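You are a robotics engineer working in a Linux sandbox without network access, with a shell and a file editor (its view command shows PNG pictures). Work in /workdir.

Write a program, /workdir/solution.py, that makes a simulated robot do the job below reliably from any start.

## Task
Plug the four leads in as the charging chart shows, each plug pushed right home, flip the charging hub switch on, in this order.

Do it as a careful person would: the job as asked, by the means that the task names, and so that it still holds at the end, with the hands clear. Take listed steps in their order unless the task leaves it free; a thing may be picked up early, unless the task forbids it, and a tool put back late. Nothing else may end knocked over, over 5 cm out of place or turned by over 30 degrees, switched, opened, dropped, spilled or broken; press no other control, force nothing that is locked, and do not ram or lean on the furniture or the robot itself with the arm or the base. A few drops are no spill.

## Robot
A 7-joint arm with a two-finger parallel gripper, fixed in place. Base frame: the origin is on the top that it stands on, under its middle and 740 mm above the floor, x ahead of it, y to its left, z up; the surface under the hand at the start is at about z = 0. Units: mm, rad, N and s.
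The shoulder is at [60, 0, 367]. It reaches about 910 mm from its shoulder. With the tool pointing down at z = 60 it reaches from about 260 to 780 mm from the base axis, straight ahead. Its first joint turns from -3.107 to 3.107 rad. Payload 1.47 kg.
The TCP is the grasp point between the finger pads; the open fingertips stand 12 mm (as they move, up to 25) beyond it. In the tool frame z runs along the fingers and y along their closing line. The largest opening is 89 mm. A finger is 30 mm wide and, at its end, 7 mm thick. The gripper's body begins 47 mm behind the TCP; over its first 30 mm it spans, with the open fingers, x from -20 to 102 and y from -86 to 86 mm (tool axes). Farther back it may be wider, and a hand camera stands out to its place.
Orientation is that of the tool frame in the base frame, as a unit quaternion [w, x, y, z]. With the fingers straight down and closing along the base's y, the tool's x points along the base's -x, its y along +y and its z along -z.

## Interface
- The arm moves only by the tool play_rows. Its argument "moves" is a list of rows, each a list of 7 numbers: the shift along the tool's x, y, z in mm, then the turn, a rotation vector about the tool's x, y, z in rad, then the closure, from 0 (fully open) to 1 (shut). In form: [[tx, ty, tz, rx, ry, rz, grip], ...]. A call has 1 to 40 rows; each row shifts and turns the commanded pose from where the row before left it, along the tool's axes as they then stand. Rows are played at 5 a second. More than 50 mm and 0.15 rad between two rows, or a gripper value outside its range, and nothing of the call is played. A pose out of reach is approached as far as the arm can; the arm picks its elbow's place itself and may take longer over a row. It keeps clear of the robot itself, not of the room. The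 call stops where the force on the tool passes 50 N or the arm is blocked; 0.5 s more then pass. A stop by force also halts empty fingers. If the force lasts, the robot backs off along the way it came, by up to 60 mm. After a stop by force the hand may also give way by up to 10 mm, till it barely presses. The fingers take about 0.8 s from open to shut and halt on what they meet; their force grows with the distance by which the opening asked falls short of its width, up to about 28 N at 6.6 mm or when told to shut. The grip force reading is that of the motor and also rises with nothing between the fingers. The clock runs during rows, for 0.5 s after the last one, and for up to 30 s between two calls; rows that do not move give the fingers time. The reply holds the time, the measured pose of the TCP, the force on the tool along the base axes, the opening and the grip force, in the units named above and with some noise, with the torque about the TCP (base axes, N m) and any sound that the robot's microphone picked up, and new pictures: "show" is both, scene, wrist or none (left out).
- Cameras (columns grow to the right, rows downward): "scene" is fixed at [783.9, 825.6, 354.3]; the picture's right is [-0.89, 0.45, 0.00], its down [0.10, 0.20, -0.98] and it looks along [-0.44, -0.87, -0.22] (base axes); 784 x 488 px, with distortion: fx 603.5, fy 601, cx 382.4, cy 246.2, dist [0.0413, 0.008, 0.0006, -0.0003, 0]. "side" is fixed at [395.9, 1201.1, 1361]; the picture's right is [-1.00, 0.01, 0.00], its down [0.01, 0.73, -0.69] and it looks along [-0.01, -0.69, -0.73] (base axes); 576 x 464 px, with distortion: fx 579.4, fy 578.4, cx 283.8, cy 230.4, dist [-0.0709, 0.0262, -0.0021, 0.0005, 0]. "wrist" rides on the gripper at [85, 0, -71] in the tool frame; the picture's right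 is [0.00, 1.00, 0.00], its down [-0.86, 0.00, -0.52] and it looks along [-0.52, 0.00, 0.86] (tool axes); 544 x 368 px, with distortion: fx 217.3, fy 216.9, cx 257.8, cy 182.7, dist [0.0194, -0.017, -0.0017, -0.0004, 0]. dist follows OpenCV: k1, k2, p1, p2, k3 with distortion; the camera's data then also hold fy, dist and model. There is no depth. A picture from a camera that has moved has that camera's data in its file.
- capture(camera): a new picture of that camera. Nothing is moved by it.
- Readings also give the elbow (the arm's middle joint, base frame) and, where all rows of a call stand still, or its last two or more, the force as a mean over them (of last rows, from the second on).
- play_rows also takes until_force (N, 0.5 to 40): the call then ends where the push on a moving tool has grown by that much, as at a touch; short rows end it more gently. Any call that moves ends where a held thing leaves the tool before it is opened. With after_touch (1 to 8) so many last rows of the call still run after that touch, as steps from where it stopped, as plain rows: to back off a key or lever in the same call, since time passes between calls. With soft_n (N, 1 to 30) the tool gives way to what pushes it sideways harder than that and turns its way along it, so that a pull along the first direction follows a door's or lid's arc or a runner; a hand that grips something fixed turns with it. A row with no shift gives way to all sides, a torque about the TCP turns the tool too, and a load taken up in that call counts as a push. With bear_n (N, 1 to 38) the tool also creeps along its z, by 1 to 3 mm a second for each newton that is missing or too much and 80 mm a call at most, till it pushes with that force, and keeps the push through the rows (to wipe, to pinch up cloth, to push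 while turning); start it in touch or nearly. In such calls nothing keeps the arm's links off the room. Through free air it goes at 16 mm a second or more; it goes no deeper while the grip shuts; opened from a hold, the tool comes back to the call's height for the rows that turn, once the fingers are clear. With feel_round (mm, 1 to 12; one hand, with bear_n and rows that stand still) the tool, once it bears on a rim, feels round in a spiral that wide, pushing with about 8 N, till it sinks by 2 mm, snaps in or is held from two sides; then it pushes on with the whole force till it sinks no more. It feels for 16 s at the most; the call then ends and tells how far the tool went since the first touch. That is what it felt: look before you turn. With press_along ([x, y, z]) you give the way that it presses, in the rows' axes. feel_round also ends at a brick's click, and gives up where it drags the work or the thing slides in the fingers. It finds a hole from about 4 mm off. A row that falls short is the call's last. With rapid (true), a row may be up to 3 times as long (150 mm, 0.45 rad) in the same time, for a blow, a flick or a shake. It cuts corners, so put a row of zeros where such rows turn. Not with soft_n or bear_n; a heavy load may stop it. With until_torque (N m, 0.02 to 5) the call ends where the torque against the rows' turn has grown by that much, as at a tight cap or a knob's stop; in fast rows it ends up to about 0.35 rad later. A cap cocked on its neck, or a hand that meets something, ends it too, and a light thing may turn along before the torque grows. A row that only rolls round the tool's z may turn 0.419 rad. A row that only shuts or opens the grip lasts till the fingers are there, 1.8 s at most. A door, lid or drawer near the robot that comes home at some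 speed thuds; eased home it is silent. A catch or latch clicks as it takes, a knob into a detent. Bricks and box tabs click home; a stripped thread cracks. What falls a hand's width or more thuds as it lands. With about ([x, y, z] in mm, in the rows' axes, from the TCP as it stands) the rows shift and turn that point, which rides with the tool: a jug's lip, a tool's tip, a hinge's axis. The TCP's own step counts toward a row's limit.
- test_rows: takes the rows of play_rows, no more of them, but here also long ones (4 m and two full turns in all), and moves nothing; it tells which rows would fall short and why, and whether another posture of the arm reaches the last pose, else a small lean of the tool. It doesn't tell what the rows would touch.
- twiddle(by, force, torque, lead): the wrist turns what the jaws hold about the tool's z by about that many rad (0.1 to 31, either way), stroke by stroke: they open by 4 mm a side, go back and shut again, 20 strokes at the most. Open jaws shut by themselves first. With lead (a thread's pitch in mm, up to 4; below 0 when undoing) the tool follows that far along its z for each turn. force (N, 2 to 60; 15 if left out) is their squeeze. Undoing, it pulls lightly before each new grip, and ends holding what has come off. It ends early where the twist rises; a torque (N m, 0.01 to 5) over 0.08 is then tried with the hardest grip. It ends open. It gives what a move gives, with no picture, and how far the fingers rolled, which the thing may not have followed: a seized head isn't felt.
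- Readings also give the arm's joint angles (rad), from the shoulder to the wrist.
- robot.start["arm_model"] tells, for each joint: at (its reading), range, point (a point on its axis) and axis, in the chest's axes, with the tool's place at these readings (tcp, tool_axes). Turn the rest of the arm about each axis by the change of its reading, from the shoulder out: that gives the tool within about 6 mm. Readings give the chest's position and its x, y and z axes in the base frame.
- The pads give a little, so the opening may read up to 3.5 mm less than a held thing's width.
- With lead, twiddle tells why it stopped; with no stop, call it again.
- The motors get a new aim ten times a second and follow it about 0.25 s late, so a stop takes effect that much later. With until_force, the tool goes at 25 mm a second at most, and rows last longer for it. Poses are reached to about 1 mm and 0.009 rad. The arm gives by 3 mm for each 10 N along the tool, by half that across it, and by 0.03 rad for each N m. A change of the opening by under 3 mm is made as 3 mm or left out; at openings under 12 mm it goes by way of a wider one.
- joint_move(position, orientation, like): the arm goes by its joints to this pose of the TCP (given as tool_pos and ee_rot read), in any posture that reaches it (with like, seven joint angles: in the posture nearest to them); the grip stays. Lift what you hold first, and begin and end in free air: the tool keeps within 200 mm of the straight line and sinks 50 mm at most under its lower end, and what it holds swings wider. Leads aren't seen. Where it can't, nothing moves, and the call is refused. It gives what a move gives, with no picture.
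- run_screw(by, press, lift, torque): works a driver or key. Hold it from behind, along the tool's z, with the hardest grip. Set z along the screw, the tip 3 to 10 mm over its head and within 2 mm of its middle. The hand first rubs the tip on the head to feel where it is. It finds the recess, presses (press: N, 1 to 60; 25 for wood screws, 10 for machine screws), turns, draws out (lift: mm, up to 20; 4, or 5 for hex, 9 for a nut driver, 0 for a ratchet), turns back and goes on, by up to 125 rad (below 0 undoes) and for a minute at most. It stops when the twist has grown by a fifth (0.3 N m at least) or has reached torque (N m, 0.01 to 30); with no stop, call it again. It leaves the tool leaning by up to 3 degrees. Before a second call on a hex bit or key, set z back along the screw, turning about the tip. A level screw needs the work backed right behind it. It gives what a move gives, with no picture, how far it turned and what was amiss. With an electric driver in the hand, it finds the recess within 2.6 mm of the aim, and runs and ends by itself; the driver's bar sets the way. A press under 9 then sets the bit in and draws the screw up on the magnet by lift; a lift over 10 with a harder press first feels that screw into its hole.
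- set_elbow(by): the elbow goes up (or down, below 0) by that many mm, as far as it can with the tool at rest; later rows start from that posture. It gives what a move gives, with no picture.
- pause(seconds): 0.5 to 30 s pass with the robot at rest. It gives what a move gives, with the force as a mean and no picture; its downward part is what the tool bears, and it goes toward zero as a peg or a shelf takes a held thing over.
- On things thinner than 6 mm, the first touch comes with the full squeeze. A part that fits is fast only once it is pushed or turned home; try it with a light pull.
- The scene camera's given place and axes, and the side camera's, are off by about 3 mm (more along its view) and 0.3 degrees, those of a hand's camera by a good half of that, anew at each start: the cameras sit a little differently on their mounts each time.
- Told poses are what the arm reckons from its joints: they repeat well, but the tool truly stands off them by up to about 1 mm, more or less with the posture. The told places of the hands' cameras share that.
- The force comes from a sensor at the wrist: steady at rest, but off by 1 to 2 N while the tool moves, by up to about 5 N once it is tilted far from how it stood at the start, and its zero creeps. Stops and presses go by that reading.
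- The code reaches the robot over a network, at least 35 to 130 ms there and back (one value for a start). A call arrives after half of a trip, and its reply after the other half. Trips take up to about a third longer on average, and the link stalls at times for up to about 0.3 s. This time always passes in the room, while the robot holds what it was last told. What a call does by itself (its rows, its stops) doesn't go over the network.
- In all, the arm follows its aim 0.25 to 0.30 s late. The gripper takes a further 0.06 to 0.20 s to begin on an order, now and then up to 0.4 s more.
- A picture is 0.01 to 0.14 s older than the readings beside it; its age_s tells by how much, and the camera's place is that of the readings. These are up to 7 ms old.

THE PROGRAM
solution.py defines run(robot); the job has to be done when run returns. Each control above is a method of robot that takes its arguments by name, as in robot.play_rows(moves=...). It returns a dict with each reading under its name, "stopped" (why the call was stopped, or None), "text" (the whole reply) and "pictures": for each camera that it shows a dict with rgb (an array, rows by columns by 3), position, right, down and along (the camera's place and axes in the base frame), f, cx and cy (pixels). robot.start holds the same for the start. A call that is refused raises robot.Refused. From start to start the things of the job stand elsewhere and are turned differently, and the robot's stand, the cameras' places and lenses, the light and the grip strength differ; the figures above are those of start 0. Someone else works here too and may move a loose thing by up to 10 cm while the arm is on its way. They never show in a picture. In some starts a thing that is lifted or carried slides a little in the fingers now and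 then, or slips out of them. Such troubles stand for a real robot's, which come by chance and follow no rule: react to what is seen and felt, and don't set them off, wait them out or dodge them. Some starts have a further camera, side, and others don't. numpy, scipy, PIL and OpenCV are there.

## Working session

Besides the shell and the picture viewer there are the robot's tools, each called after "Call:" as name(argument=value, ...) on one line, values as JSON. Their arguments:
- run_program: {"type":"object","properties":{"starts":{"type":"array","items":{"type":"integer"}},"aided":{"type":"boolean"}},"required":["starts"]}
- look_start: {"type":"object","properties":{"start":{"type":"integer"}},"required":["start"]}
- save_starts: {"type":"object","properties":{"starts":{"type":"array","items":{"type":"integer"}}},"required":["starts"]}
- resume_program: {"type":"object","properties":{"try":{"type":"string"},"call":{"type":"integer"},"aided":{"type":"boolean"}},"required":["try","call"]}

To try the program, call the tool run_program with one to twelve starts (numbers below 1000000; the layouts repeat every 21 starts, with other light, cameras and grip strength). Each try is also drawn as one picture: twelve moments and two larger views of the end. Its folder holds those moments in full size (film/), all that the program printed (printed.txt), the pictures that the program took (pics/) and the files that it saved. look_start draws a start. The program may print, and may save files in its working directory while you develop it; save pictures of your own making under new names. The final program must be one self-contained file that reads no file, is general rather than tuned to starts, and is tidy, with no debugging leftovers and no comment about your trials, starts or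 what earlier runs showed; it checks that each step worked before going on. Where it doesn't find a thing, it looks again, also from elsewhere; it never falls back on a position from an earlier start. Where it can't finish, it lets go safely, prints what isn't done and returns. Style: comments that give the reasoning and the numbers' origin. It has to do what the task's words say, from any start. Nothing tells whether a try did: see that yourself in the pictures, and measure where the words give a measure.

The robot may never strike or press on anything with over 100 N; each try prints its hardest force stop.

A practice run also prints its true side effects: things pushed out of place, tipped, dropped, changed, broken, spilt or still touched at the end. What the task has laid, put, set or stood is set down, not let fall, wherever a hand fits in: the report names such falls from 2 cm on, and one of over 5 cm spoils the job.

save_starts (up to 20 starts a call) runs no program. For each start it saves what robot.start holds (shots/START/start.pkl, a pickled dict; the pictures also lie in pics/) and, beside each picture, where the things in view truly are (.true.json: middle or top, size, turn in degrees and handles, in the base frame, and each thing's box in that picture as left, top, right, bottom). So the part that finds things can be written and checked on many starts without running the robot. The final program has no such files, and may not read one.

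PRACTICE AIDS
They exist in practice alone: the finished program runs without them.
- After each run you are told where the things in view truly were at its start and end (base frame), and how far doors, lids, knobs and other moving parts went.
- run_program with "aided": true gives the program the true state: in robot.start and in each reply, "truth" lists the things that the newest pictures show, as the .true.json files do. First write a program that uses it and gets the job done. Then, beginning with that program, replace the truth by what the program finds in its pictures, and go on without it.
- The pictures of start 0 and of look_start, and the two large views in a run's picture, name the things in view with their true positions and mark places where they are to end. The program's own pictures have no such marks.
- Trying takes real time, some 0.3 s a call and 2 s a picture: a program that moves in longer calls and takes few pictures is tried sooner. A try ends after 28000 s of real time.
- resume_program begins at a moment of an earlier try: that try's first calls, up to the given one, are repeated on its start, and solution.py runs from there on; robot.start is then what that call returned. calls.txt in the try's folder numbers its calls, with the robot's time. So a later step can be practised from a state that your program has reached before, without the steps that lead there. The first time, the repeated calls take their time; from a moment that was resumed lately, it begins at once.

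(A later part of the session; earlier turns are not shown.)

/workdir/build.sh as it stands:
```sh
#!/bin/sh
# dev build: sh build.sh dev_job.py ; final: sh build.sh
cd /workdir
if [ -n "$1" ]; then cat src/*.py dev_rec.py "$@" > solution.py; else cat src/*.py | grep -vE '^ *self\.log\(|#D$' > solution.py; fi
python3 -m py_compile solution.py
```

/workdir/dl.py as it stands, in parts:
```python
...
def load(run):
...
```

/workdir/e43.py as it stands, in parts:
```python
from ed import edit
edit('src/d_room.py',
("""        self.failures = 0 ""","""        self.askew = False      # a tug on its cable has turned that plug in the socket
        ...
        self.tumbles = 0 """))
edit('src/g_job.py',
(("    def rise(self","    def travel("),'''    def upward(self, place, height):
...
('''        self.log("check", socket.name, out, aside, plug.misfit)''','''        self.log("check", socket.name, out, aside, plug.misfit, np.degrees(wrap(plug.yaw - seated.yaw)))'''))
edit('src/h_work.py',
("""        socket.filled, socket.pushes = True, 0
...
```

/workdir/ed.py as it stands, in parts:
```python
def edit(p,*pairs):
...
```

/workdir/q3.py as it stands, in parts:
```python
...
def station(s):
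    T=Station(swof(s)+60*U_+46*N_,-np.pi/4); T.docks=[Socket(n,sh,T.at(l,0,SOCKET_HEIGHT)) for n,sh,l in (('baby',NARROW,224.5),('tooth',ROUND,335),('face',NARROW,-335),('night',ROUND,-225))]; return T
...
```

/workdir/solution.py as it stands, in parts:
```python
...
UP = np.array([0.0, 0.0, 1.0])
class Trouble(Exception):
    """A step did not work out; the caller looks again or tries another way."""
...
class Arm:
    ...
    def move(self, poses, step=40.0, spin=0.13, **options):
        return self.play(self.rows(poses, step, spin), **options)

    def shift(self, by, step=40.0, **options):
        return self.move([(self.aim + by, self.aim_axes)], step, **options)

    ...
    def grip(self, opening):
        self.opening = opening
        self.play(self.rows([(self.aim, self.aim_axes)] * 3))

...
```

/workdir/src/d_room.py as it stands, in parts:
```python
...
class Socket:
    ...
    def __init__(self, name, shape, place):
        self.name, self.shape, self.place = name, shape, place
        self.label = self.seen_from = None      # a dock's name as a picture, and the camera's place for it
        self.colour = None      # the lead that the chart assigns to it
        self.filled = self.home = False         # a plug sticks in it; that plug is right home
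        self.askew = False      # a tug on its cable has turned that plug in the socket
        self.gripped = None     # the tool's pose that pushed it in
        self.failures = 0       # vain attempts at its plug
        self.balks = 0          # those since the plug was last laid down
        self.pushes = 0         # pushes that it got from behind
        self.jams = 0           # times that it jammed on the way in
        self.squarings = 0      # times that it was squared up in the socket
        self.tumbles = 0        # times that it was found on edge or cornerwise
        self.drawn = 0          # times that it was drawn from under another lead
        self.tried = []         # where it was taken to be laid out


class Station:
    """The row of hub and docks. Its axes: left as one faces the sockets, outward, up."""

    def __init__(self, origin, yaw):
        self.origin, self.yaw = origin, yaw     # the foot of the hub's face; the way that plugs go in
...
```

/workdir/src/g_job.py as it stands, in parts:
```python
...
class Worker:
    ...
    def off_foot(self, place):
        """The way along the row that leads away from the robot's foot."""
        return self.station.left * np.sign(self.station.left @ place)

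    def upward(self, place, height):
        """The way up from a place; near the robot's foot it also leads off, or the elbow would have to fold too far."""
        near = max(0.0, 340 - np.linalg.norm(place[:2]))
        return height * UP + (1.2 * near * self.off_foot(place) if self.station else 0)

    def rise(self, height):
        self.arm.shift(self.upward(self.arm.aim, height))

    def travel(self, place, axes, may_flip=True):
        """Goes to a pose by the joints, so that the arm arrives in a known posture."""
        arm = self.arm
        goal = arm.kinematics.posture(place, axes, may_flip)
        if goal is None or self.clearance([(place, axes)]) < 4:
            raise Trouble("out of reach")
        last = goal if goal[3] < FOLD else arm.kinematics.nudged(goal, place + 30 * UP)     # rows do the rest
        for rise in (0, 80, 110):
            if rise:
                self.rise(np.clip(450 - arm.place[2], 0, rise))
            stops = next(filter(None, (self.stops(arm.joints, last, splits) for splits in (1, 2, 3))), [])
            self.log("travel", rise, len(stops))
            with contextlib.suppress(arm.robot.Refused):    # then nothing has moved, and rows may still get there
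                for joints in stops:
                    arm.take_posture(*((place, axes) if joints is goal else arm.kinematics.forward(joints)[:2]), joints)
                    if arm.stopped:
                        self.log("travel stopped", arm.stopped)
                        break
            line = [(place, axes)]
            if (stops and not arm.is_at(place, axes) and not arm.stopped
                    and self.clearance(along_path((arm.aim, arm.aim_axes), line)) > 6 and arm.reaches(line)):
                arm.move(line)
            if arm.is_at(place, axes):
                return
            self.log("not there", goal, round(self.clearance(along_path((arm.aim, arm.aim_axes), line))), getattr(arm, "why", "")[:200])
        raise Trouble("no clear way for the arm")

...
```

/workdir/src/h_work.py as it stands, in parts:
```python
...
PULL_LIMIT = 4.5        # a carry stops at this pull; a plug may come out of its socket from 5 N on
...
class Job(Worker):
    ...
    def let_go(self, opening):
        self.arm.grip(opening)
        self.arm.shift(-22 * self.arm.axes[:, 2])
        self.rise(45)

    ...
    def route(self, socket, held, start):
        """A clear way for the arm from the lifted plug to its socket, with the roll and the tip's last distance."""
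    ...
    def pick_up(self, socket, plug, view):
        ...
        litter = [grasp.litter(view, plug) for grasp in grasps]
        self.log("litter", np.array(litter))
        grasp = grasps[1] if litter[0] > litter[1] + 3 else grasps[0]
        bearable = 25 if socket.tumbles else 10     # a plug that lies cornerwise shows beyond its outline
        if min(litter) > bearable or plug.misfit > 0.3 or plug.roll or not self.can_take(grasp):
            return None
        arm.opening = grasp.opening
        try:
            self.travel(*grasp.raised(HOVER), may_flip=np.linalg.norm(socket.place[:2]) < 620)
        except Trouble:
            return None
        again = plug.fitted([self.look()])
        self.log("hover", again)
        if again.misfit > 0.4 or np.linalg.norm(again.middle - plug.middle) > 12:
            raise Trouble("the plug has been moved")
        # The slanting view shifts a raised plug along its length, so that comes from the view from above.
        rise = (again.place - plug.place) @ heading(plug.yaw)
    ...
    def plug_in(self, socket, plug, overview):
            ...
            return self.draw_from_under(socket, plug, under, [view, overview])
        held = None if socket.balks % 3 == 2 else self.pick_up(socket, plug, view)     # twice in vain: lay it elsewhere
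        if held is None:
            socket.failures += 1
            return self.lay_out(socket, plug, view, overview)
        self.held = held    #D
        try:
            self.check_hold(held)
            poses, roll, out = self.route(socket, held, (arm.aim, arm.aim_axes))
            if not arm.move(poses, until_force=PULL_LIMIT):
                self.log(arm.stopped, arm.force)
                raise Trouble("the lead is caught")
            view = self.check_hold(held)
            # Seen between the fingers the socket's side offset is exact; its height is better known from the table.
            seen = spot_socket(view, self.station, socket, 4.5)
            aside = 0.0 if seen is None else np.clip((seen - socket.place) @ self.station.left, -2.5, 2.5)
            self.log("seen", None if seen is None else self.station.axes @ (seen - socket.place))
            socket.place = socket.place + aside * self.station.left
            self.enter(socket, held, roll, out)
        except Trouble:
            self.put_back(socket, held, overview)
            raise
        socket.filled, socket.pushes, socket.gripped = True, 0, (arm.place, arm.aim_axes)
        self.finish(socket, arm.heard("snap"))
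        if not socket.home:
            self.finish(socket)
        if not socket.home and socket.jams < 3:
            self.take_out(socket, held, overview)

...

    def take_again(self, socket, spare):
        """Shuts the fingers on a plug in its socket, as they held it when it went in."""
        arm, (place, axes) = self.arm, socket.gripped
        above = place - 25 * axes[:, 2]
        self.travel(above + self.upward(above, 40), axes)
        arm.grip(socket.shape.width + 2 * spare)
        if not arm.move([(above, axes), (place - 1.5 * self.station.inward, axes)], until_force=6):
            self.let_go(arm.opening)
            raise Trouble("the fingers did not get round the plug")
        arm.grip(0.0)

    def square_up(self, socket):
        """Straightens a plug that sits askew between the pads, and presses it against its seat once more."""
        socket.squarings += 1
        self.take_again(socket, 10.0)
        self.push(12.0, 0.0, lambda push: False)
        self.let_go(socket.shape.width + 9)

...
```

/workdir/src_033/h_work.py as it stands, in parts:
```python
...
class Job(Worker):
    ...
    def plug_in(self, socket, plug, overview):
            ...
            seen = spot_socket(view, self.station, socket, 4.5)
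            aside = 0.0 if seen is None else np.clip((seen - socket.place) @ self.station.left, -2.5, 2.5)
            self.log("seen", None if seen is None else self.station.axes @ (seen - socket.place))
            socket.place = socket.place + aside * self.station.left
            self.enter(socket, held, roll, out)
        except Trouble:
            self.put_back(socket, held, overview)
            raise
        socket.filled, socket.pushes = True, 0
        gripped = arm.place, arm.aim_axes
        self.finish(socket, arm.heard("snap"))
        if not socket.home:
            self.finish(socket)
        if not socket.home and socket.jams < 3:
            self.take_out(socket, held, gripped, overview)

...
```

Call:
resume_program(try="034_start110", call=576)

```text
start 110: the program ran to its end; ended at 759 s after 1 calls; force stops 0; side effects: none; picture: runs/035_start110/film.png
truly, at the start (base frame, mm): teal lead middle [535.0, 504.0, 2.0]; teal wide plug middle [489.0, 385.0, 5.0], turned 165.0 degrees; teal round plug middle [530.0, 372.0, 6.0], turned 169.0 degrees; orange lead middle [335.0, 253.0, 7.0]; orange wide plug middle [449.0, 320.0, 5.0], turned -82.0 degrees; orange narrow plug middle [454.0, 276.0, 5.0], turned -82.0 degrees; purple lead middle [457.0, 523.0, 2.0]; purple wide plug middle [365.0, 429.0, 5.0], turned 135.0 degrees; purple round plug middle [396.0, 410.0, 6.0], turned 148.0 degrees; red lead middle [277.0, 182.0, 2.0]; red wide plug middle [357.0, 285.0, 5.0], turned -47.0 degrees; red narrow plug middle [386.0, 252.0, 5.0], turned -47.0 degrees; charging hub switch middle [487.0, 136.0, 56.0], turned to -0.0 degrees (shut 0.0, open 20.0)
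truly, at the end (base frame, mm): teal lead middle [542.0, 416.0, 13.0]; teal wide plug middle [499.0, 238.0, 30.0], turned -137.0 degrees; teal round plug middle [721.0, 460.0, 30.0], turned -135.0 degrees; orange lead middle [506.0, 394.0, 16.0]; orange wide plug middle [526.0, 265.0, 30.0], turned -133.0 degrees; orange narrow plug middle [643.0, 383.0, 29.0], turned -135.0 degrees; purple lead middle [292.0, 151.0, 13.0]; purple wide plug middle [440.0, 179.0, 30.0], turned -130.0 degrees; purple round plug middle [326.0, 62.0, 30.0], turned -133.0 degrees; red lead middle [299.0, 168.0, 15.0]; red wide plug middle [471.0, 208.0, 30.0], turned -135.0 degrees; red narrow plug middle [249.0, -12.0, 30.0], turned -142.0 degrees; charging hub switch middle [487.0, 136.0, 56.0], turned to -0.0 degrees (shut 0.0, open 20.0); brush head box middle [284.0, -369.0, 55.0], turned -147.0 degrees
truly, parts that move: charging hub switch turns from 0 (shut) to 20 (open) degrees: -0 at the start, -0 to -0 on the way, -0 at the end
time_s: 759.2
tool_pos: [270.2, 23.2, 94.3]
ee_rot: [0.066, 0.378, 0.923, -0.03]
force: [0.1, -0.5, -0.6]
wrist_torque: [0.06, 0.0, 0.01]
finger_gap: 34.0
grip_force: 0.0
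joint angles: [-2.697, 0.168, 2.559, 3.098, -1.22, 0.194, -1.299]
elbow: [68.2, -28.0, 663.0]
joints allow a turn about the tool's z of: [4.363, 0.0]
chest position: [0.2, -0.1, 366.8]
chest axes: [[1.0, 0.0, 0.0], [0.0, 1.0, 0.0], [0.0, 0.0, 1.0]]
stops so far: 1
stopped in row 3: the arm was blocked (arm near the robot's body); the commanded pose is now the measured one
```

```bash
cd /workdir && sh build.sh
```

```text
(no output)
```

```bash
cd /workdir && cat > e44.py <<'E'
from ed import edit
edit('src/d_room.py',
("""        self.gripped = None     # the tool's pose that pushed it in
""","""        self.way = []           # poses of the tool that lead from where that plug was lifted to where it sits
"""),
("""        self.tried = []         # where it was taken to be laid out
""","""        self.tried = []         # where it was taken to be laid out

    @property
    def is_near(self):
        \"\"\"Whether the arm gets here with its wrist flipped over, which then reaches 640.\"\"\"
        return np.linalg.norm(self.place[:2]) < 620
"""))
edit('src/g_job.py',
(("    def upward(self","    def travel("),'''    def rise(self, height):
        """Lifts the hand; near the robot's foot it also moves off, or the elbow would have to fold too far."""
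        near = max(0.0, 340 - np.linalg.norm(self.arm.aim[:2]))
        self.arm.shift(height * UP + (1.2 * near * self.off_foot(self.arm.aim) if self.station else 0))

'''))
edit('src/h_work.py',
("may_flip=np.linalg.norm(socket.place[:2]) < 620)","may_flip=socket.is_near)"),
("""            poses, roll, out = self.route(socket, held, (arm.aim, arm.aim_axes))
""","""            lifted = arm.aim, arm.aim_axes
            poses, roll, out = self.route(socket, held, lifted)
"""),
("""        socket.filled, socket.pushes, socket.gripped = True, 0, (arm.place, arm.aim_axes)
""","""        socket.filled, socket.pushes = True, 0
        back = arm.place - 1.5 * self.station.inward
        socket.way = [lifted, *poses[:-1], (back + 25 * UP, arm.aim_axes), (back, arm.aim_axes)]
"""),
(("    def take_again(","    def square_up("),'''    def take_again(self, socket, spare):
        """Shuts the fingers on a plug in its socket. They come the way that it came, which the arm is known to manage."""
        arm = self.arm
        self.travel(*socket.way[0], may_flip=socket.is_near)
        arm.grip(socket.shape.width + 2 * spare)
        if not arm.move(socket.way[1:], until_force=PULL_LIMIT):
            self.let_go(arm.opening)
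            raise Trouble("the fingers did not get round the plug")
        arm.grip(0.0)

'''))
E
python3 e44.py && sh build.sh && python3 unused.py && awk 'length>124' solution.py | wc -l && cp -r src src_036 && cp solution.py solution_036.py && diff solution_033.py solution.py | head -170
```

```text
attrs set()
globals set()
undefined set()
0
582a583,584
>         self.askew = False      # a tug on its cable has turned that plug in the socket
>         self.way = []           # poses of the tool that lead from where that plug was lifted to where it sits
586a589
>         self.squarings = 0      # times that it was squared up in the socket
590a594,598
>     @property
>     def is_near(self):
>         """Whether the arm gets here with its wrist flipped over, which then reaches 640."""
>         return np.linalg.norm(self.place[:2]) < 620
> 
1230c1238
<         """How far a socket's plug stands out from home in a picture; None if there is no plug."""
---
>         """How far a socket's plug stands out from home in a picture, None if there is none; notes if it is askew."""
1235,1236c1243,1247
<         in_line = abs(aside) < 4 and abs(wrap(plug.yaw - seated.yaw)) < 0.3
<         return out if plug.misfit < 0.35 and in_line and out < socket.shape.tip + 1.5 else None
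---
>         turned = abs(wrap(plug.yaw - seated.yaw))
>         if plug.misfit > 0.35 or abs(aside) > 4 or turned > 0.45 or out > socket.shape.tip + 1.5:
>             return None
>         socket.askew = turned > 0.1     # a cable's own spring turns a plug by up to 0.07, and this is read to 0.02
>         return out
1631c1642
<             self.travel(*grasp.raised(HOVER), may_flip=np.linalg.norm(socket.place[:2]) < 620)
---
>             self.travel(*grasp.raised(HOVER), may_flip=socket.is_near)
1670c1681,1682
<             poses, roll, out = self.route(socket, held, (arm.aim, arm.aim_axes))
---
>             lifted = arm.aim, arm.aim_axes
>             poses, roll, out = self.route(socket, held, lifted)
1683c1695,1696
<         gripped = arm.place, arm.aim_axes
---
>         back = arm.place - 1.5 * self.station.inward
>         socket.way = [lifted, *poses[:-1], (back + 25 * UP, arm.aim_axes), (back, arm.aim_axes)]
1688c1701
<             self.take_out(socket, held, gripped, overview)
---
>             self.take_out(socket, held, overview)
1702c1715,1732
<     def take_out(self, socket, held, gripped, overview):
---
>     def take_again(self, socket, spare):
>         """Shuts the fingers on a plug in its socket. They come the way that it came, which the arm is known to manage."""
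>         arm = self.arm
>         self.travel(*socket.way[0], may_flip=socket.is_near)
>         arm.grip(socket.shape.width + 2 * spare)
>         if not arm.move(socket.way[1:], until_force=PULL_LIMIT):
>             self.let_go(arm.opening)
>             raise Trouble("the fingers did not get round the plug")
>         arm.grip(0.0)
> 
>     def square_up(self, socket):
>         """Straightens a plug that sits askew between the pads, and presses it against its seat once more."""
>         socket.squarings += 1
>         self.take_again(socket, 10.0)
>         self.push(12.0, 0.0, lambda push: False)
>         self.let_go(socket.shape.width + 9)
> 
>     def take_out(self, socket, held, overview):
1706,1708c1736
<         self.travel(gripped[0] + 55 * UP, gripped[1])
<         arm.move([gripped], until_force=6)
<         arm.grip(0.0)
---
>         self.take_again(socket, 4.5)
1774,1775d1801
<                     if all(s.home for s in sockets):
<                         return True
1776a1803
>                 askew = [s for s in sockets if s.home and s.askew and s.squarings < 2]
1781,1783c1808
<                 elif all(s.filled for s in sockets):
<                     break
<                 else:
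---
>                 elif not all(s.filled for s in sockets):
1786a1812,1815
>                 elif askew:
>                     self.square_up(askew[0])
>                 else:
>                     break
1793c1822
<         return False
---
>         return all(s.home for s in sockets)
```

Call:
run_program(starts=[112,113,114,115,116,117,118,119,120,122,125,131], aided=false)

```text
start 112: the program ran to its end; ended at 981 s after 692 calls; force stops 0; side effects: none; picture: runs/036_start112/film.png
truly, at the start (base frame, mm): teal lead middle [752.0, 239.0, 2.0]; teal wide plug middle [643.0, 174.0, 5.0], turned 126.0 degrees; teal round plug middle [669.0, 138.0, 6.0], turned 126.0 degrees; orange lead middle [272.0, 46.0, 2.0]; orange wide plug middle [359.0, 143.0, 5.0], turned -52.0 degrees; orange narrow plug middle [385.0, 108.0, 5.0], turned -52.0 degrees; purple lead middle [620.0, 239.0, 2.0]; purple wide plug middle [493.0, 207.0, 5.0], turned 114.0 degrees; purple round plug middle [511.0, 167.0, 6.0], turned 114.0 degrees; red lead middle [316.0, -93.0, 2.0]; red wide plug middle [428.0, -25.0, 5.0], turned -68.0 degrees; red narrow plug middle [443.0, -66.0, 5.0], turned -68.0 degrees; charging hub switch middle [557.0, -76.0, 56.0], turned to -0.0 degrees (shut 0.0, open 20.0)
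truly, at the end (base frame, mm): teal lead middle [612.0, 205.0, 13.0]; teal wide plug middle [571.0, 25.0, 30.0], turned -137.0 degrees; teal round plug middle [792.0, 247.0, 30.0], turned -133.0 degrees; orange lead middle [578.0, 188.0, 15.0]; orange wide plug middle [599.0, 53.0, 30.0], turned -136.0 degrees; orange narrow plug middle [713.0, 169.0, 30.0], turned -131.0 degrees; purple lead middle [362.0, -15.0, 15.0]; purple wide plug middle [514.0, -33.0, 30.0], turned 45.0 degrees; purple round plug middle [397.0, -149.0, 30.0], turned 45.0 degrees; red lead middle [362.0, -48.0, 13.0]; red wide plug middle [542.0, -5.0, 30.0], turned -134.0 degrees; red narrow plug middle [319.0, -225.0, 30.0], turned -138.0 degrees; charging hub switch middle [557.0, -76.0, 56.0], turned to 20.0 degrees (shut 0.0, open 20.0); charging chart middle [738.0, -157.0, 133.0], turned -133.0 degrees
truly, parts that move: charging hub switch turns from 0 (shut) to 20 (open) degrees: -0 at the start, -0 to 20 on the way, 20 at the end

start 113: the program ran to its end; ended at 1014 s after 796 calls; force stops 0; side effects: none; picture: runs/036_start113/film.png
truly, at the start (base frame, mm): teal lead middle [620.0, 221.0, 2.0]; teal wide plug middle [543.0, 112.0, 5.0], turned 165.0 degrees; teal round plug middle [586.0, 101.0, 6.0], turned 165.0 degrees; orange lead middle [293.0, 28.0, 2.0]; orange wide plug middle [375.0, 129.0, 5.0], turned -49.0 degrees; orange narrow plug middle [403.0, 96.0, 5.0], turned -49.0 degrees; purple lead middle [632.0, 329.0, 2.0]; purple wide plug middle [533.0, 244.0, 5.0], turned 141.0 degrees; purple round plug middle [567.0, 216.0, 6.0], turned 141.0 degrees; red lead middle [371.0, -24.0, 2.0]; red wide plug middle [488.0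, 33.0, 5.0], turned -74.0 degrees; red narrow plug middle [499.0, -10.0, 5.0], turned -74.0 degrees; charging hub switch middle [593.0, -41.0, 56.0], turned to -0.0 degrees (shut 0.0, open 20.0); charging chart middle [741.0, -147.0, 133.0], turned -132.0 degrees
truly, at the end (base frame, mm): teal lead middle [646.0, 228.0, 11.0]; teal wide plug middle [606.0, 60.0, 29.0], turned -136.0 degrees; teal round plug middle [828.0, 282.0, 30.0], turned -135.0 degrees; orange lead middle [705.0, 211.0, 13.0]; orange wide plug middle [634.0, 88.0, 30.0], turned -136.0 degrees; orange narrow plug middle [749.0, 205.0, 30.0], turned -134.0 degrees; purple lead middle [423.0, 26.0, 24.0]; purple wide plug middle [548.0, 3.0, 30.0], turned -134.0 degrees; purple round plug middle [433.0, -114.0, 30.0], turned -135.0 degrees; red lead middle [398.0, -12.0, 13.0]; red wide plug middle [577.0, 31.0, 30.0], turned -134.0 degrees; red narrow plug middle [354.0, -190.0, 29.0], turned -136.0 degrees; charging hub switch middle [592.0, -41.0, 56.0], turned to 20.0 degrees (shut 0.0, open 20.0); charging chart middle [741.0, -147.0, 133.0], turned -132.0 degrees
truly, parts that move: charging hub switch turns from 0 (shut) to 20 (open) degrees: -0 at the start, -0 to 20 on the way, 20 at the end

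start 114: the program ran to its end; ended at 866 s after 685 calls; force stops 0; side effects: none; picture: runs/036_start114/film.png
truly, at the start (base frame, mm): teal lead middle [665.0, 323.0, 2.0]; teal wide plug middle [546.0, 270.0, 5.0], turned 124.0 degrees; teal round plug middle [570.0, 234.0, 6.0], turned 124.0 degrees; orange lead middle [214.0, 74.0, 2.0]; orange wide plug middle [284.0, 184.0, 5.0], turned -42.0 degrees; orange narrow plug middle [316.0, 153.0, 5.0], turned -42.0 degrees; purple lead middle [496.0, 326.0, 2.0]; purple wide plug middle [437.0, 210.0, 5.0], turned 163.0 degrees; purple round plug middle [479.0, 197.0, 6.0], turned 163.0 degrees; red lead middle [293.0, -51.0, 2.0]; red wide plug middle [326.0, 73.0, 5.0], turned -20.0 degrees; red narrow plug middle [367.0, 57.0, 5.0], turned -20.0 degrees; charging hub switch middle [522.0, 30.0, 56.0], turned to -0.0 degrees (shut 0.0, open 20.0); charging chart middle [737.0, -7.0, 133.0], turned -140.0 degrees
truly, at the end (base frame, mm): teal lead middle [579.0, 309.0, 13.0]; teal wide plug middle [535.0, 130.0, 30.0], turned -136.0 degrees; teal round plug middle [757.0, 353.0, 30.0], turned -134.0 degrees; orange lead middle [627.0, 279.0, 15.0]; orange wide plug middle [564.0, 159.0, 30.0], turned -137.0 degrees; orange narrow plug middle [679.0, 276.0, 31.0], turned -134.0 degrees; purple lead middle [343.0, 91.0, 14.0]; purple wide plug middle [477.0, 73.0, 30.0], turned -133.0 degrees; purple round plug middle [362.0, -44.0, 30.0], turned -134.0 degrees; red lead middle [377.0, 16.0, 12.0]; red wide plug middle [506.0, 101.0, 30.0], turned -134.0 degrees; red narrow plug middle [283.0, -120.0, 29.0], turned -134.0 degrees; charging hub switch middle [522.0, 30.0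, 56.0], turned to 20.0 degrees (shut 0.0, open 20.0); charging chart middle [737.0, -7.0, 133.0], turned -140.0 degrees
truly, parts that move: charging hub switch turns from 0 (shut) to 20 (open) degrees: -0 at the start, -0 to 20 on the way, 20 at the end

start 115: the program ran to its end; ended at 557 s after 452 calls; force stops 0; side effects: none; picture: runs/036_start115/film.png
truly, at the start (base frame, mm): teal lead middle [733.0, 271.0, 2.0]; teal wide plug middle [624.0, 217.0, 5.0], turned 110.0 degrees; teal round plug middle [639.0, 176.0, 6.0], turned 110.0 degrees; orange lead middle [230.0, 139.0, 2.0]; orange wide plug middle [342.0, 206.0, 5.0], turned -69.0 degrees; orange narrow plug middle [356.0, 164.0, 5.0], turned -69.0 degrees; purple lead middle [477.0, 393.0, 2.0]; purple wide plug middle [413.0, 279.0, 5.0], turned 161.0 degrees; purple round plug middle [454.0, 264.0, 6.0], turned 161.0 degrees; red lead middle [390.0, 101.0, 2.0]; red wide plug middle [498.0, 174.0, 5.0], turned -65.0 degrees; red narrow plug middle [515.0, 134.0, 5.0], turned -65.0 degrees; charging hub switch middle [557.0, -6.0, 56.0], turned to -0.0 degrees (shut 0.0, open 20.0); charging chart middle [739.0, -93.0, 133.0], turned -133.0 degrees
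truly, at the end (base frame, mm): teal lead middle [614.0, 271.0, 12.0]; teal wide plug middle [570.0, 95.0, 30.0], turned -136.0 degrees; teal round plug middle [793.0, 317.0, 30.0], turned -135.0 degrees; orange lead middle [580.0, 259.0, 15.0]; orange wide plug middle [599.0, 123.0, 30.0], turned -136.0 degrees; orange narrow plug middle [714.0, 240.0, 30.0], turned -135.0 degrees; purple lead middle [379.0, 57.0, 13.0]; purple wide plug middle [514.0, 38.0, 30.0], turned -134.0 degrees; purple round plug middle [397.0, -79.0, 29.0], turned -135.0 degrees; red lead middle [363.0, 22.0, 14.0]; red wide plug middle [542.0, 66.0, 30.0], turned -134.0 degrees; red narrow plug middle [319.0, -155.0, 30.0], turned -135.0 degrees; charging hub switch middle [557.0, -5.0, 56.0], turned to 20.0 degrees (shut 0.0, open 20.0); charging chart middle [739.0, -93.0, 133.0], turned -133.0 degrees
truly, parts that move: charging hub switch turns from 0 (shut) to 20 (open) degrees: -0 at the start, -0 to 20 on the way, 20 at the end

start 116: the program ran to its end; ended at 716 s after 543 calls; force stops 0; side effects: none; picture: runs/036_start116/film.png
truly, at the start (base frame, mm): teal lead middle [601.0, 337.0, 2.0]; teal wide plug middle [495.0, 262.0, 5.0], turned 135.0 degrees; teal round plug middle [526.0, 230.0, 6.0], turned 135.0 degrees; orange lead middle [439.0, 52.0, 21.0]; orange wide plug middle [458.0, 174.0, 5.0], turned -12.0 degrees; orange narrow plug middle [500.0, 163.0, 5.0], turned -12.0 degrees; purple lead middle [495.0, 306.0, 2.0]; purple wide plug middle [383.0, 249.0, 5.0], turned 117.0 degrees; purple round plug middle [403.0, 210.0, 6.0], turned 117.0 degrees; red lead middle [289.0, 61.0, 2.0]; red wide plug middle [403.0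, 123.0, 5.0], turned -71.0 degrees; red narrow plug middle [416.0, 81.0, 5.0], turned -71.0 degrees; charging hub switch middle [487.0, -6.0, 56.0], turned to -0.0 degrees (shut 0.0, open 20.0); charging chart middle [628.0, -129.0, 133.0], turned -136.0 degrees; brush head box middle [284.0, -510.0, 55.0], turned -147.0 degrees
truly, at the end (base frame, mm): teal lead middle [544.0, 274.0, 14.0]; teal wide plug middle [500.0, 95.0, 30.0], turned -136.0 degrees; teal round plug middle [722.0, 317.0, 30.0], turned -135.0 degrees; orange lead middle [610.0, 226.0, 37.0]; orange wide plug middle [528.0, 123.0, 30.0], turned -135.0 degrees; orange narrow plug middle [643.0, 240.0, 29.0], turned -135.0 degrees; purple lead middle [310.0, 60.0, 13.0]; purple wide plug middle [443.0, 38.0, 30.0], turned -134.0 degrees; purple round plug middle [326.0, -79.0, 30.0], turned -135.0 degrees; red lead middle [292.0, 22.0, 12.0]; red wide plug middle [471.0, 66.0, 30.0], turned -134.0 degrees; red narrow plug middle [248.0, -155.0, 30.0], turned -137.0 degrees; charging hub switch middle [486.0, -5.0, 56.0], turned to 20.0 degrees (shut 0.0, open 20.0); charging chart middle [628.0, -129.0, 133.0], turned -136.0 degrees
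truly, parts that move: charging hub switch turns from 0 (shut) to 20 (open) degrees: -0 at the start, -0 to 20 on the way, 20 at the end

start 117: the program ran to its end; ended at 634 s after 543 calls; force stops 0; side effects: none; picture: runs/036_start117/film.png
truly, at the start (base frame, mm): teal lead middle [585.0, 421.0, 2.0]; teal wide plug middle [505.0, 318.0, 5.0], turned 152.0 degrees; teal round plug middle [543.0, 297.0, 6.0], turned 152.0 degrees; orange lead middle [277.0, 222.0, 2.0]; orange wide plug middle [348.0, 331.0, 5.0], turned -43.0 degrees; orange narrow plug middle [380.0, 300.0, 5.0], turned -43.0 degrees; purple lead middle [512.0, 516.0, 2.0]; purple wide plug middle [426.0, 418.0, 5.0], turned 148.0 degrees; purple round plug middle [463.0, 395.0, 6.0], turned 148.0 degrees; red lead middle [299.0, 115.0, 2.0]; red wide plug middle [385.0, 213.0, 5.0], turned -51.0 degrees; red narrow plug middle [412.0, 179.0, 5.0], turned -51.0 degrees; charging hub switch middle [522.0, 100.0, 56.0], turned to -0.0 degrees (shut 0.0, open 20.0)
truly, at the end (base frame, mm): teal lead middle [578.0, 381.0, 11.0]; teal wide plug middle [535.0, 201.0, 30.0], turned -136.0 degrees; teal round plug middle [755.0, 426.0, 29.0], turned -134.0 degrees; orange lead middle [570.0, 362.0, 19.0]; orange wide plug middle [563.0, 229.0, 30.0], turned -135.0 degrees; orange narrow plug middle [679.0, 346.0, 30.0], turned -135.0 degrees; purple lead middle [342.0, 159.0, 14.0]; purple wide plug middle [478.0, 144.0, 30.0], turned -134.0 degrees; purple round plug middle [362.0, 27.0, 30.0], turned -135.0 degrees; red lead middle [326.0, 128.0, 12.0]; red wide plug middle [505.0, 172.0, 30.0], turned -131.0 degrees; red narrow plug middle [283.0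, -49.0, 30.0], turned -137.0 degrees; charging hub switch middle [522.0, 101.0, 56.0], turned to 20.0 degrees (shut 0.0, open 20.0); charging chart middle [679.0, 17.0, 133.0], turned -136.0 degrees
truly, parts that move: charging hub switch turns from 0 (shut) to 20 (open) degrees: -0 at the start, -0 to 20 on the way, 20 at the end

start 118: the program ran to its end; ended at 769 s after 509 calls; force stops 0; side effects: none; picture: runs/036_start118/film.png
truly, at the start (base frame, mm): teal lead middle [621.0, 177.0, 3.0]; teal wide plug middle [537.0, 79.0, 5.0], turned 150.0 degrees; teal round plug middle [574.0, 55.0, 6.0], turned 150.0 degrees; orange lead middle [322.0, -24.0, 2.0]; orange wide plug middle [351.0, 103.0, 5.0], turned -22.0 degrees; orange narrow plug middle [391.0, 86.0, 5.0], turned -22.0 degrees; purple lead middle [569.0, 239.0, 3.0]; purple wide plug middle [439.0, 226.0, 5.0], turned 104.0 degrees; purple round plug middle [452.0, 181.0, 6.0], turned 103.0 degrees; red lead middle [402.0, -141.0, 21.0]; red wide plug middle [419.0, -22.0, 5.0], turned -21.0 degrees; red narrow plug middle [460.0, -39.0, 5.0], turned -21.0 degrees; charging hub switch middle [557.0, -76.0, 56.0], turned to -0.0 degrees (shut 0.0, open 20.0); charging chart middle [781.0, -114.0, 133.0], turned -135.0 degrees
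truly, at the end (base frame, mm): teal lead middle [647.0, 184.0, 14.0]; teal wide plug middle [570.0, 24.0, 30.0], turned -136.0 degrees; teal round plug middle [793.0, 246.0, 31.0], turned -135.0 degrees; orange lead middle [603.0, 170.0, 18.0]; orange wide plug middle [598.0, 53.0, 30.0], turned -136.0 degrees; orange narrow plug middle [714.0, 170.0, 30.0], turned -134.0 degrees; purple lead middle [376.0, -66.0, 20.0]; purple wide plug middle [512.0, -33.0, 30.0], turned -131.0 degrees; purple round plug middle [397.0, -149.0, 31.0], turned 47.0 degrees; red lead middle [361.0, -50.0, 18.0]; red wide plug middle [542.0, -4.0, 30.0], turned -134.0 degrees; red narrow plug middle [318.0, -226.0, 29.0], turned -135.0 degrees; charging hub switch middle [557.0, -76.0, 56.0], turned to 20.0 degrees (shut 0.0, open 20.0); charging chart middle [781.0, -114.0, 133.0], turned -135.0 degrees
truly, parts that move: charging hub switch turns from 0 (shut) to 20 (open) degrees: -0 at the start, -0 to 20 on the way, 20 at the end

start 119: the program ran to its end; ended at 725 s after 543 calls; force stops 0; side effects: none; picture: runs/036_start119/film.png
truly, at the start (base frame, mm): teal lead middle [639.0, 141.0, 3.0]; teal wide plug middle [518.0, 104.0, 5.0], turned 111.0 degrees; teal round plug middle [534.0, 63.0, 6.0], turned 111.0 degrees; orange lead middle [214.0, -67.0, 2.0]; orange wide plug middle [278.0, 47.0, 5.0], turned -39.0 degrees; orange narrow plug middle [311.0, 18.0, 5.0], turned -39.0 degrees; purple lead middle [540.0, 150.0, 2.0]; purple wide plug middle [411.0, 127.0, 5.0], turned 110.0 degrees; purple round plug middle [426.0, 86.0, 6.0], turned 110.0 degrees; red lead middle [389.0, -134.0, 2.0]; red wide plug middle [434.0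, -20.0, 5.0], turned -18.0 degrees; red narrow plug middle [476.0, -35.0, 5.0], turned -18.0 degrees; charging hub switch middle [522.0, -112.0, 56.0], turned to -0.0 degrees (shut 0.0, open 20.0)
truly, at the end (base frame, mm): teal lead middle [576.0, 168.0, 14.0]; teal wide plug middle [535.0, -11.0, 30.0], turned -137.0 degrees; teal round plug middle [757.0, 211.0, 30.0], turned -134.0 degrees; orange lead middle [545.0, 153.0, 15.0]; orange wide plug middle [563.0, 17.0, 30.0], turned -136.0 degrees; orange narrow plug middle [679.0, 135.0, 31.0], turned -134.0 degrees; purple lead middle [397.0, -86.0, 13.0]; purple wide plug middle [477.0, -68.0, 30.0], turned -133.0 degrees; purple round plug middle [361.0, -184.0, 30.0], turned -135.0 degrees; red lead middle [354.0, -115.0, 20.0]; red wide plug middle [506.0, -40.0, 30.0], turned -134.0 degrees; red narrow plug middle [283.0, -261.0, 30.0], turned -135.0 degrees; charging hub switch middle [522.0, -111.0, 56.0], turned to 20.0 degrees (shut 0.0, open 20.0); charging chart middle [683.0, -196.0, 133.0], turned -137.0 degrees
truly, parts that move: charging hub switch turns from 0 (shut) to 20 (open) degrees: -0 at the start, -0 to 20 on the way, 20 at the end

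start 120: the program ran to its end; ended at 665 s after 510 calls; force stops 0; side effects: none; picture: runs/036_start120/film.png
truly, at the start (base frame, mm): teal lead middle [672.0, 291.0, 2.0]; teal wide plug middle [560.0, 225.0, 5.0], turned 131.0 degrees; teal round plug middle [589.0, 191.0, 6.0], turned 131.0 degrees; orange lead middle [374.0, 87.0, 2.0]; orange wide plug middle [455.0, 183.0, 5.0], turned -42.0 degrees; orange narrow plug middle [487.0, 153.0, 5.0], turned -42.0 degrees; purple lead middle [597.0, 338.0, 2.0]; purple wide plug middle [478.0, 286.0, 5.0], turned 124.0 degrees; purple round plug middle [502.0, 249.0, 6.0], turned 124.0 degrees; red lead middle [321.0, -11.0, 2.0]; red wide plug middle [422.0, 71.0, 5.0], turned -61.0 degrees; red narrow plug middle [443.0, 32.0, 5.0], turned -61.0 degrees; charging hub switch middle [522.0, -41.0, 56.0], turned to -0.0 degrees (shut 0.0, open 20.0)
truly, at the end (base frame, mm): teal lead middle [578.0, 240.0, 31.0]; teal wide plug middle [535.0, 59.0, 30.0], turned -136.0 degrees; teal round plug middle [757.0, 282.0, 30.0], turned -134.0 degrees; orange lead middle [579.0, 214.0, 11.0]; orange wide plug middle [563.0, 88.0, 30.0], turned -136.0 degrees; orange narrow plug middle [679.0, 205.0, 30.0], turned -136.0 degrees; purple lead middle [342.0, 8.0, 14.0]; purple wide plug middle [478.0, 3.0, 30.0], turned -134.0 degrees; purple round plug middle [362.0, -114.0, 30.0], turned -135.0 degrees; red lead middle [327.0, -13.0, 13.0]; red wide plug middle [506.0, 31.0, 30.0], turned -133.0 degrees; red narrow plug middle [283.0, -190.0, 30.0], turned -136.0 degrees; charging hub switch middle [522.0, -41.0, 56.0], turned to 20.0 degrees (shut 0.0, open 20.0); charging chart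 middle [694.0, -130.0, 133.0], turned -134.0 degrees
truly, parts that move: charging hub switch turns from 0 (shut) to 20 (open) degrees: -0 at the start, -0 to 20 on the way, 20 at the end

start 122: the program ran to its end; ended at 877 s after 658 calls; force stops 0; side effects: none; picture: runs/036_start122/film.png
truly, at the start (base frame, mm): teal lead middle [574.0, 291.0, 4.0]; teal wide plug middle [491.0, 183.0, 5.0], turned 149.0 degrees; teal round plug middle [542.0, 171.0, 6.0], turned 150.0 degrees; orange lead middle [218.0, -11.0, 2.0]; orange wide plug middle [276.0, 105.0, 5.0], turned -36.0 degrees; orange narrow plug middle [311.0, 79.0, 5.0], turned -36.0 degrees; purple lead middle [559.0, 285.0, 3.0]; purple wide plug middle [436.0, 250.0, 5.0], turned 123.0 degrees; purple round plug middle [452.0, 205.0, 6.0], turned 115.0 degrees; red lead middle [251.0, -120.0, 2.0]; red wide plug middle [344.0, -28.0, 5.0], turned -55.0 degrees; red narrow plug middle [368.0, -65.0, 5.0], turned -55.0 degrees; charging hub switch middle [522.0, -41.0, 56.0], turned to -0.0 degrees (shut 0.0, open 20.0)
truly, at the end (base frame, mm): teal lead middle [578.0, 241.0, 14.0]; teal wide plug middle [535.0, 60.0, 30.0], turned -137.0 degrees; teal round plug middle [757.0, 281.0, 30.0], turned -132.0 degrees; orange lead middle [635.0, 210.0, 13.0]; orange wide plug middle [563.0, 88.0, 30.0], turned -136.0 degrees; orange narrow plug middle [679.0, 205.0, 29.0], turned -135.0 degrees; purple lead middle [347.0, 25.0, 13.0]; purple wide plug middle [478.0, 3.0, 30.0], turned -134.0 degrees; purple round plug middle [361.0, -113.0, 29.0], turned -136.0 degrees; red lead middle [325.0, -21.0, 13.0]; red wide plug middle [506.0, 31.0, 30.0],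 turned -134.0 degrees; red narrow plug middle [283.0, -191.0, 30.0], turned -135.0 degrees; charging hub switch middle [522.0, -41.0, 56.0], turned to 20.0 degrees (shut 0.0, open 20.0); charging chart middle [728.0, -95.0, 133.0], turned -133.0 degrees
truly, parts that move: charging hub switch turns from 0 (shut) to 20 (open) degrees: -0 at the start, -0 to 20 on the way, 20 at the end

start 125: the program ran to its end; ended at 916 s after 688 calls; force stops 0; side effects: none; picture: runs/036_start125/film.png
truly, at the start (base frame, mm): teal lead middle [550.0, 387.0, 2.0]; teal wide plug middle [506.0, 265.0, 5.0], turned 170.0 degrees; teal round plug middle [549.0, 257.0, 6.0], turned 170.0 degrees; orange lead middle [191.0, 167.0, 3.0]; orange wide plug middle [261.0, 276.0, 5.0], turned -42.0 degrees; orange narrow plug middle [292.0, 246.0, 5.0], turned -46.0 degrees; purple lead middle [420.0, 406.0, 2.0]; purple wide plug middle [322.0, 321.0, 5.0], turned 141.0 degrees; purple round plug middle [356.0, 293.0, 6.0], turned 141.0 degrees; red lead middle [255.0, 136.0, 3.0]; red wide plug middle [380.0, 178.0, 5.0], turned -75.0 degrees; red narrow plug middle [382.0, 134.0, 5.0], turned -82.0 degrees; charging hub switch middle [487.0, 65.0, 56.0], turned to -0.0 degrees (shut 0.0, open 20.0)
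truly, at the end (base frame, mm): teal lead middle [544.0, 344.0, 13.0]; teal wide plug middle [500.0, 166.0, 30.0], turned -136.0 degrees; teal round plug middle [722.0, 388.0, 30.0], turned -134.0 degrees; orange lead middle [505.0, 340.0, 27.0]; orange wide plug middle [528.0, 194.0, 30.0], turned -137.0 degrees; orange narrow plug middle [644.0, 311.0, 30.0], turned 45.0 degrees; purple lead middle [365.0, 153.0, 17.0]; purple wide plug middle [443.0, 109.0, 30.0], turned -135.0 degrees; purple round plug middle [327.0, -7.0, 30.0], turned -138.0 degrees; red lead middle [308.0, 102.0, 11.0]; red wide plug middle [471.0, 137.0, 30.0], turned -135.0 degrees; red narrow plug middle [248.0, -85.0, 28.0], turned -135.0 degrees; charging hub switch middle [486.0, 65.0, 56.0], turned to 20.0 degrees (shut 0.0, open 20.0); charging chart middle [660.0, -23.0, 133.0], turned -135.0 degrees
truly, parts that move: charging hub switch turns from 0 (shut) to 20 (open) degrees: -0 at the start, -0 to 20 on the way, 20 at the end

start 131: the program ran to its end; ended at 698 s after 539 calls; force stops 0; side effects: none; picture: runs/036_start131/film.png
truly, at the start (base frame, mm): teal lead middle [535.0, 504.0, 2.0]; teal wide plug middle [489.0, 385.0, 5.0], turned 165.0 degrees; teal round plug middle [530.0, 372.0, 6.0], turned 169.0 degrees; orange lead middle [335.0, 253.0, 7.0]; orange wide plug middle [449.0, 320.0, 5.0], turned -82.0 degrees; orange narrow plug middle [454.0, 276.0, 5.0], turned -82.0 degrees; purple lead middle [457.0, 523.0, 2.0]; purple wide plug middle [365.0, 429.0, 5.0], turned 135.0 degrees; purple round plug middle [396.0, 410.0, 6.0], turned 148.0 degrees; red lead middle [277.0, 182.0, 2.0]; red wide plug middle [357.0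, 285.0, 5.0], turned -47.0 degrees; red narrow plug middle [386.0, 252.0, 5.0], turned -47.0 degrees; charging hub switch middle [487.0, 136.0, 56.0], turned to -0.0 degrees (shut 0.0, open 20.0)
truly, at the end (base frame, mm): teal lead middle [541.0, 414.0, 13.0]; teal wide plug middle [500.0, 236.0, 30.0], turned -136.0 degrees; teal round plug middle [721.0, 459.0, 30.0], turned -132.0 degrees; orange lead middle [508.0, 397.0, 18.0]; orange wide plug middle [528.0, 265.0, 30.0], turned -136.0 degrees; orange narrow plug middle [643.0, 382.0, 30.0], turned -133.0 degrees; purple lead middle [305.0, 199.0, 14.0]; purple wide plug middle [443.0, 179.0, 30.0], turned -135.0 degrees; purple round plug middle [326.0, 63.0, 30.0], turned -135.0 degrees; red lead middle [291.0, 164.0, 12.0]; red wide plug middle [470.0, 208.0, 30.0], turned -133.0 degrees; red narrow plug middle [247.0, -14.0, 28.0], turned -136.0 degrees; charging hub switch middle [486.0, 136.0, 56.0], turned to 20.0 degrees (shut 0.0, open 20.0); charging chart middle [723.0, 130.0, 133.0], turned -136.0 degrees
truly, parts that move: charging hub switch turns from 0 (shut) to 20 (open) degrees: -0 at the start, -0 to 20 on the way, 20 at the end
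```

```bash
cd /workdir && cat > m36.py <<'E'
import numpy as np
U=np.array([.70711,.70711]);N=np.array([-.70711,.70711])
D={112:[(557,-76),(599,53),(571,25),(542,-5),(514,-33),(713,169),(792,247),(319,-225),(397,-149)],
113:[(592.5,-41),(634,88),(606,60),(577,31),(548,3),(749,205),(828,282),(354,-190),(433,-114)],
114:[(522,30),(564,159),(535,130),(506,101),(477,73),(679,276),(757,353),(283,-120),(362,-44)],
115:[(557,-5.5),(599,123),(570,95),(542,66),(514,38),(714,240),(793,317),(319,-155),(397,-79)],
116:[(486.5,-5.5),(528,123),(500,95),(471,66),(443,38),(643,240),(722,317),(248,-155),(326,-79)],
117:[(522,100.5),(563,229),(535,201),(505,172),(478,144),(679,346),(755,426),(283,-49),(362,27)],
118:[(557,-76),(598,53),(570,24),(542,-4),(512,-33),(714,170),(793,246),(318,-226),(397,-149)],
119:[(522,-111.5),(563,17),(535,-11),(506,-40),(477,-68),(679,135),(757,211),(283,-261),(361,-184)],
120:[(522,-41),(563,88),(535,59),(506,31),(478,3),(679,205),(757,282),(283,-190),(362,-114)],
122:[(522,-41),(563,88),(535,60),(506,31),(478,3),(679,205),(757,281),(283,-191),(361,-113)],
125:[(486.5,65),(528,194),(500,166),(471,137),(443,109),(644,311),(722,388),(248,-85),(327,-7)],
131:[(486.5,136),(528,265),(500,236),(470,208),(443,179),(643,382),(721,459),(247,-14),(326,63)]}
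nom=np.array([15.8]*4+[16.9,15.6,16.9,15.6])
for s,v in D.items():
    v=np.array(v,float); d=v[1:]-v[0]
    print(s,'beyond usual',(d@N-46-nom).round(1))
E
python3 m36.py; wc -c runs/036_*/printed.txt | tail -1; python3 - <<'E'
import glob,json,os,numpy as np
for f in sorted(glob.glob('/workdir/runs/036_start117/pics/*_wrist.json')):
    p=json.load(open(f))['position']
    if p[0]>560 and p[1]>380: print(os.path.basename(f)[:3],np.round(p))
E
grep -n capture runs/036_start117/calls.txt | awk '{printf "%s ",$1}' | cut -c1-900; sed -n 1,200p runs/036_start117/calls.txt | awk '{printf "%s:%s:%s ", $1,$2,substr($4,1,1)}' | cut -c1-2600
```

```text
112 beyond usual [-0.3 -0.3 -1.  -1.   0.   0.6  0.  -0.1]
113 beyond usual [ 0.1  0.1  0.1  0.8  0.4  0.3  0.4 -0.4]
114 beyond usual [-0.3 -0.3 -0.3  0.4  0.   0.6  0.  -0.8]
115 beyond usual [-0.6  0.1 -0.6 -0.6 -0.3 -0.4 -0.3 -0.4]
116 beyond usual [-0.3 -0.3 -0.3 -0.3  0.  -0.1  0.  -0.1]
117 beyond usual [ 0.1  0.1  0.8  0.1 -0.3  3.8  0.4 -0.4]
118 beyond usual [ 0.4 -0.3 -0.3  0.4  0.  -0.8  0.  -0.1]
119 beyond usual [0.1 0.1 0.1 0.8 0.4 0.3 0.4 1. ]
120 beyond usual [ 0.4 -0.3  0.4  0.4  0.   0.6  0.7 -0.1]
122 beyond usual [ 0.4  0.4  0.4  0.4  0.  -0.1  0.   1.3]
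125 beyond usual [ 0.1  0.1  0.1  0.1 -0.3  0.3 -0.3  0.3]
131 beyond usual [ 0.1 -0.6  0.8 -0.6  0.4  1.   0.4  0.3]
0 total
010 [587. 488. 130.]
107 [644. 487. 101.]
109 [622. 509. 109.]
233 [632. 462. 219.]
530 [594. 431. 110.]
564 [638. 463. 200.]
1:1 3:3 6:6 9:9 16:16 20:20 22:22 25:25 28:28 30:30 39:39 42:42 60:60 62:62 65:65 67:67 83:83 92:92 94:94 205:205 244:244 246:246 249:249 252:252 254:254 263:263 266:266 281:281 283:283 286:286 289:289 292:292 301:301 304:304 320:320 322:322 325:325 328:328 330:330 340:340 343:343 359:359 361:361 364:364 381:381 383:383 386:386 389:389 391:391 404:404 407:407 424:424 426:426 429:429 432:432 434:434 443:443 446:446 462:462 464:464 467:467 470:470 472:472 481:481 484:484 514:514 517:517 526:526 530:530 542:542 
1:0.1:c 2:2.7:j 3:2.8:c 4:5.7:j 5:7.0:j 6:7.0:c 7:8.9:j 8:10.5:j 9:10.6:c 10:12.8:j 11:14.3:j 12:15.7:j 13:17.2:j 14:17.3:t 15:19.2:p 16:19.3:c 17:21.6:p 18:23.7:j 19:25.5:j 20:25.5:c 21:29.9:j 22:29.9:c 23:30.4:t 24:31.5:p 25:31.6:c 26:31.6:t 27:33.2:p 28:33.3:c 29:35.0:j 30:35.1:c 31:35.2:t 32:36.2:p 33:37.9:p 34:38.6:p 35:41.3:p 36:42.1:p 37:43.7:p 38:46.2:p 39:46.3:c 40:46.4:t 41:52.5:p 42:52.5:c 43:53.3:p 44:54.1:p 45:55.8:p 46:56.6:p 47:57.4:p 48:58.1:p 49:58.9:p 50:59.7:p 51:60.5:p 52:61.2:p 53:62.0:p 54:62.8:p 55:63.8:p 56:65.1:p 57:65.9:p 58:66.9:p 59:68.5:j 60:68.6:c 61:71.3:j 62:71.4:c 63:71.7:t 64:72.9:p 65:72.9:c 66:74.8:j 67:74.8:c 68:75.0:t 69:75.0:t 70:75.1:t 71:75.2:t 72:75.2:t 73:75.3:t 74:75.4:t 75:76.4:p 76:78.0:p 77:78.8:p 78:79.6:p 79:82.2:p 80:83.0:p 81:84.6:p 82:87.2:p 83:87.2:c 84:87.3:t 85:87.4:t 86:87.5:t 87:87.5:t 88:87.6:t 89:87.7:t 90:87.7:t 91:99.4:p 92:99.4:c 93:101.3:p 94:101.3:c 95:102.7:p 96:103.5:p 97:104.3:p 98:106.5:p 99:107.3:p 100:108.0:p 101:108.8:p 102:109.6:p 103:110.4:p 104:111.1:p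 105:112.0:p 106:112.8:p 107:113.5:p 108:114.3:p 109:115.1:p 110:116.3:p 111:117.5:p 112:118.3:p 113:119.1:p 114:119.9:p 115:120.6:p 116:121.4:p 117:122.2:p 118:123.0:p 119:123.7:p 120:124.7:p 121:125.5:p 122:126.5:p 123:128.0:p 124:128.1:t 125:128.1:t 126:128.2:t 127:128.2:t 128:128.3:t 129:128.3:t 130:128.4:t 131:130.9:p 132:131.7:p 133:133.1:p 134:135.5:p 135:136.3:p 136:137.1:p 137:137.8:p 138:138.6:p 139:139.5:p 140:140.2:p 141:141.0:p 142:141.8:p 143:142.6:p 144:143.3:p 145:144.1:p 146:144.9:p 147:145.7:p 148:146.4:p 149:147.2:p 150:148.5:p 151:149.2:p 152:150.0:p 153:150.8:p 154:151.6:p 155:152.3:p 156:153.1:p 157:154.1:p 158:155.0:p 159:156.6:p 160:157.5:p 161:158.5:p 162:159.7:p 163:161.5:j 164:161.5:t 165:164.3:p 166:165.0:p 167:166.6:p 168:169.3:p 169:170.1:p 170:170.8:p 171:171.6:p 172:172.4:p 173:173.2:p 174:173.9:p 175:174.8:p 176:175.6:p 177:176.3:p 178:177.1:p 179:177.9:p 180:178.7:p 181:179.4:p 182:180.2:p 183:181.0:p 184:182.3:p 185:183.0:p 186:183.8:p 187:184.6:p 188:185.3:p 189:186.1:p 190:187.5:p 191:188.4:p 192:190.0:p 193:192.3:p 194:194.0:p 195:195.7:p 196:197.7:j 197:198.8:p 198:211.7:p 199:213.3:p 200:216.1:p 
```

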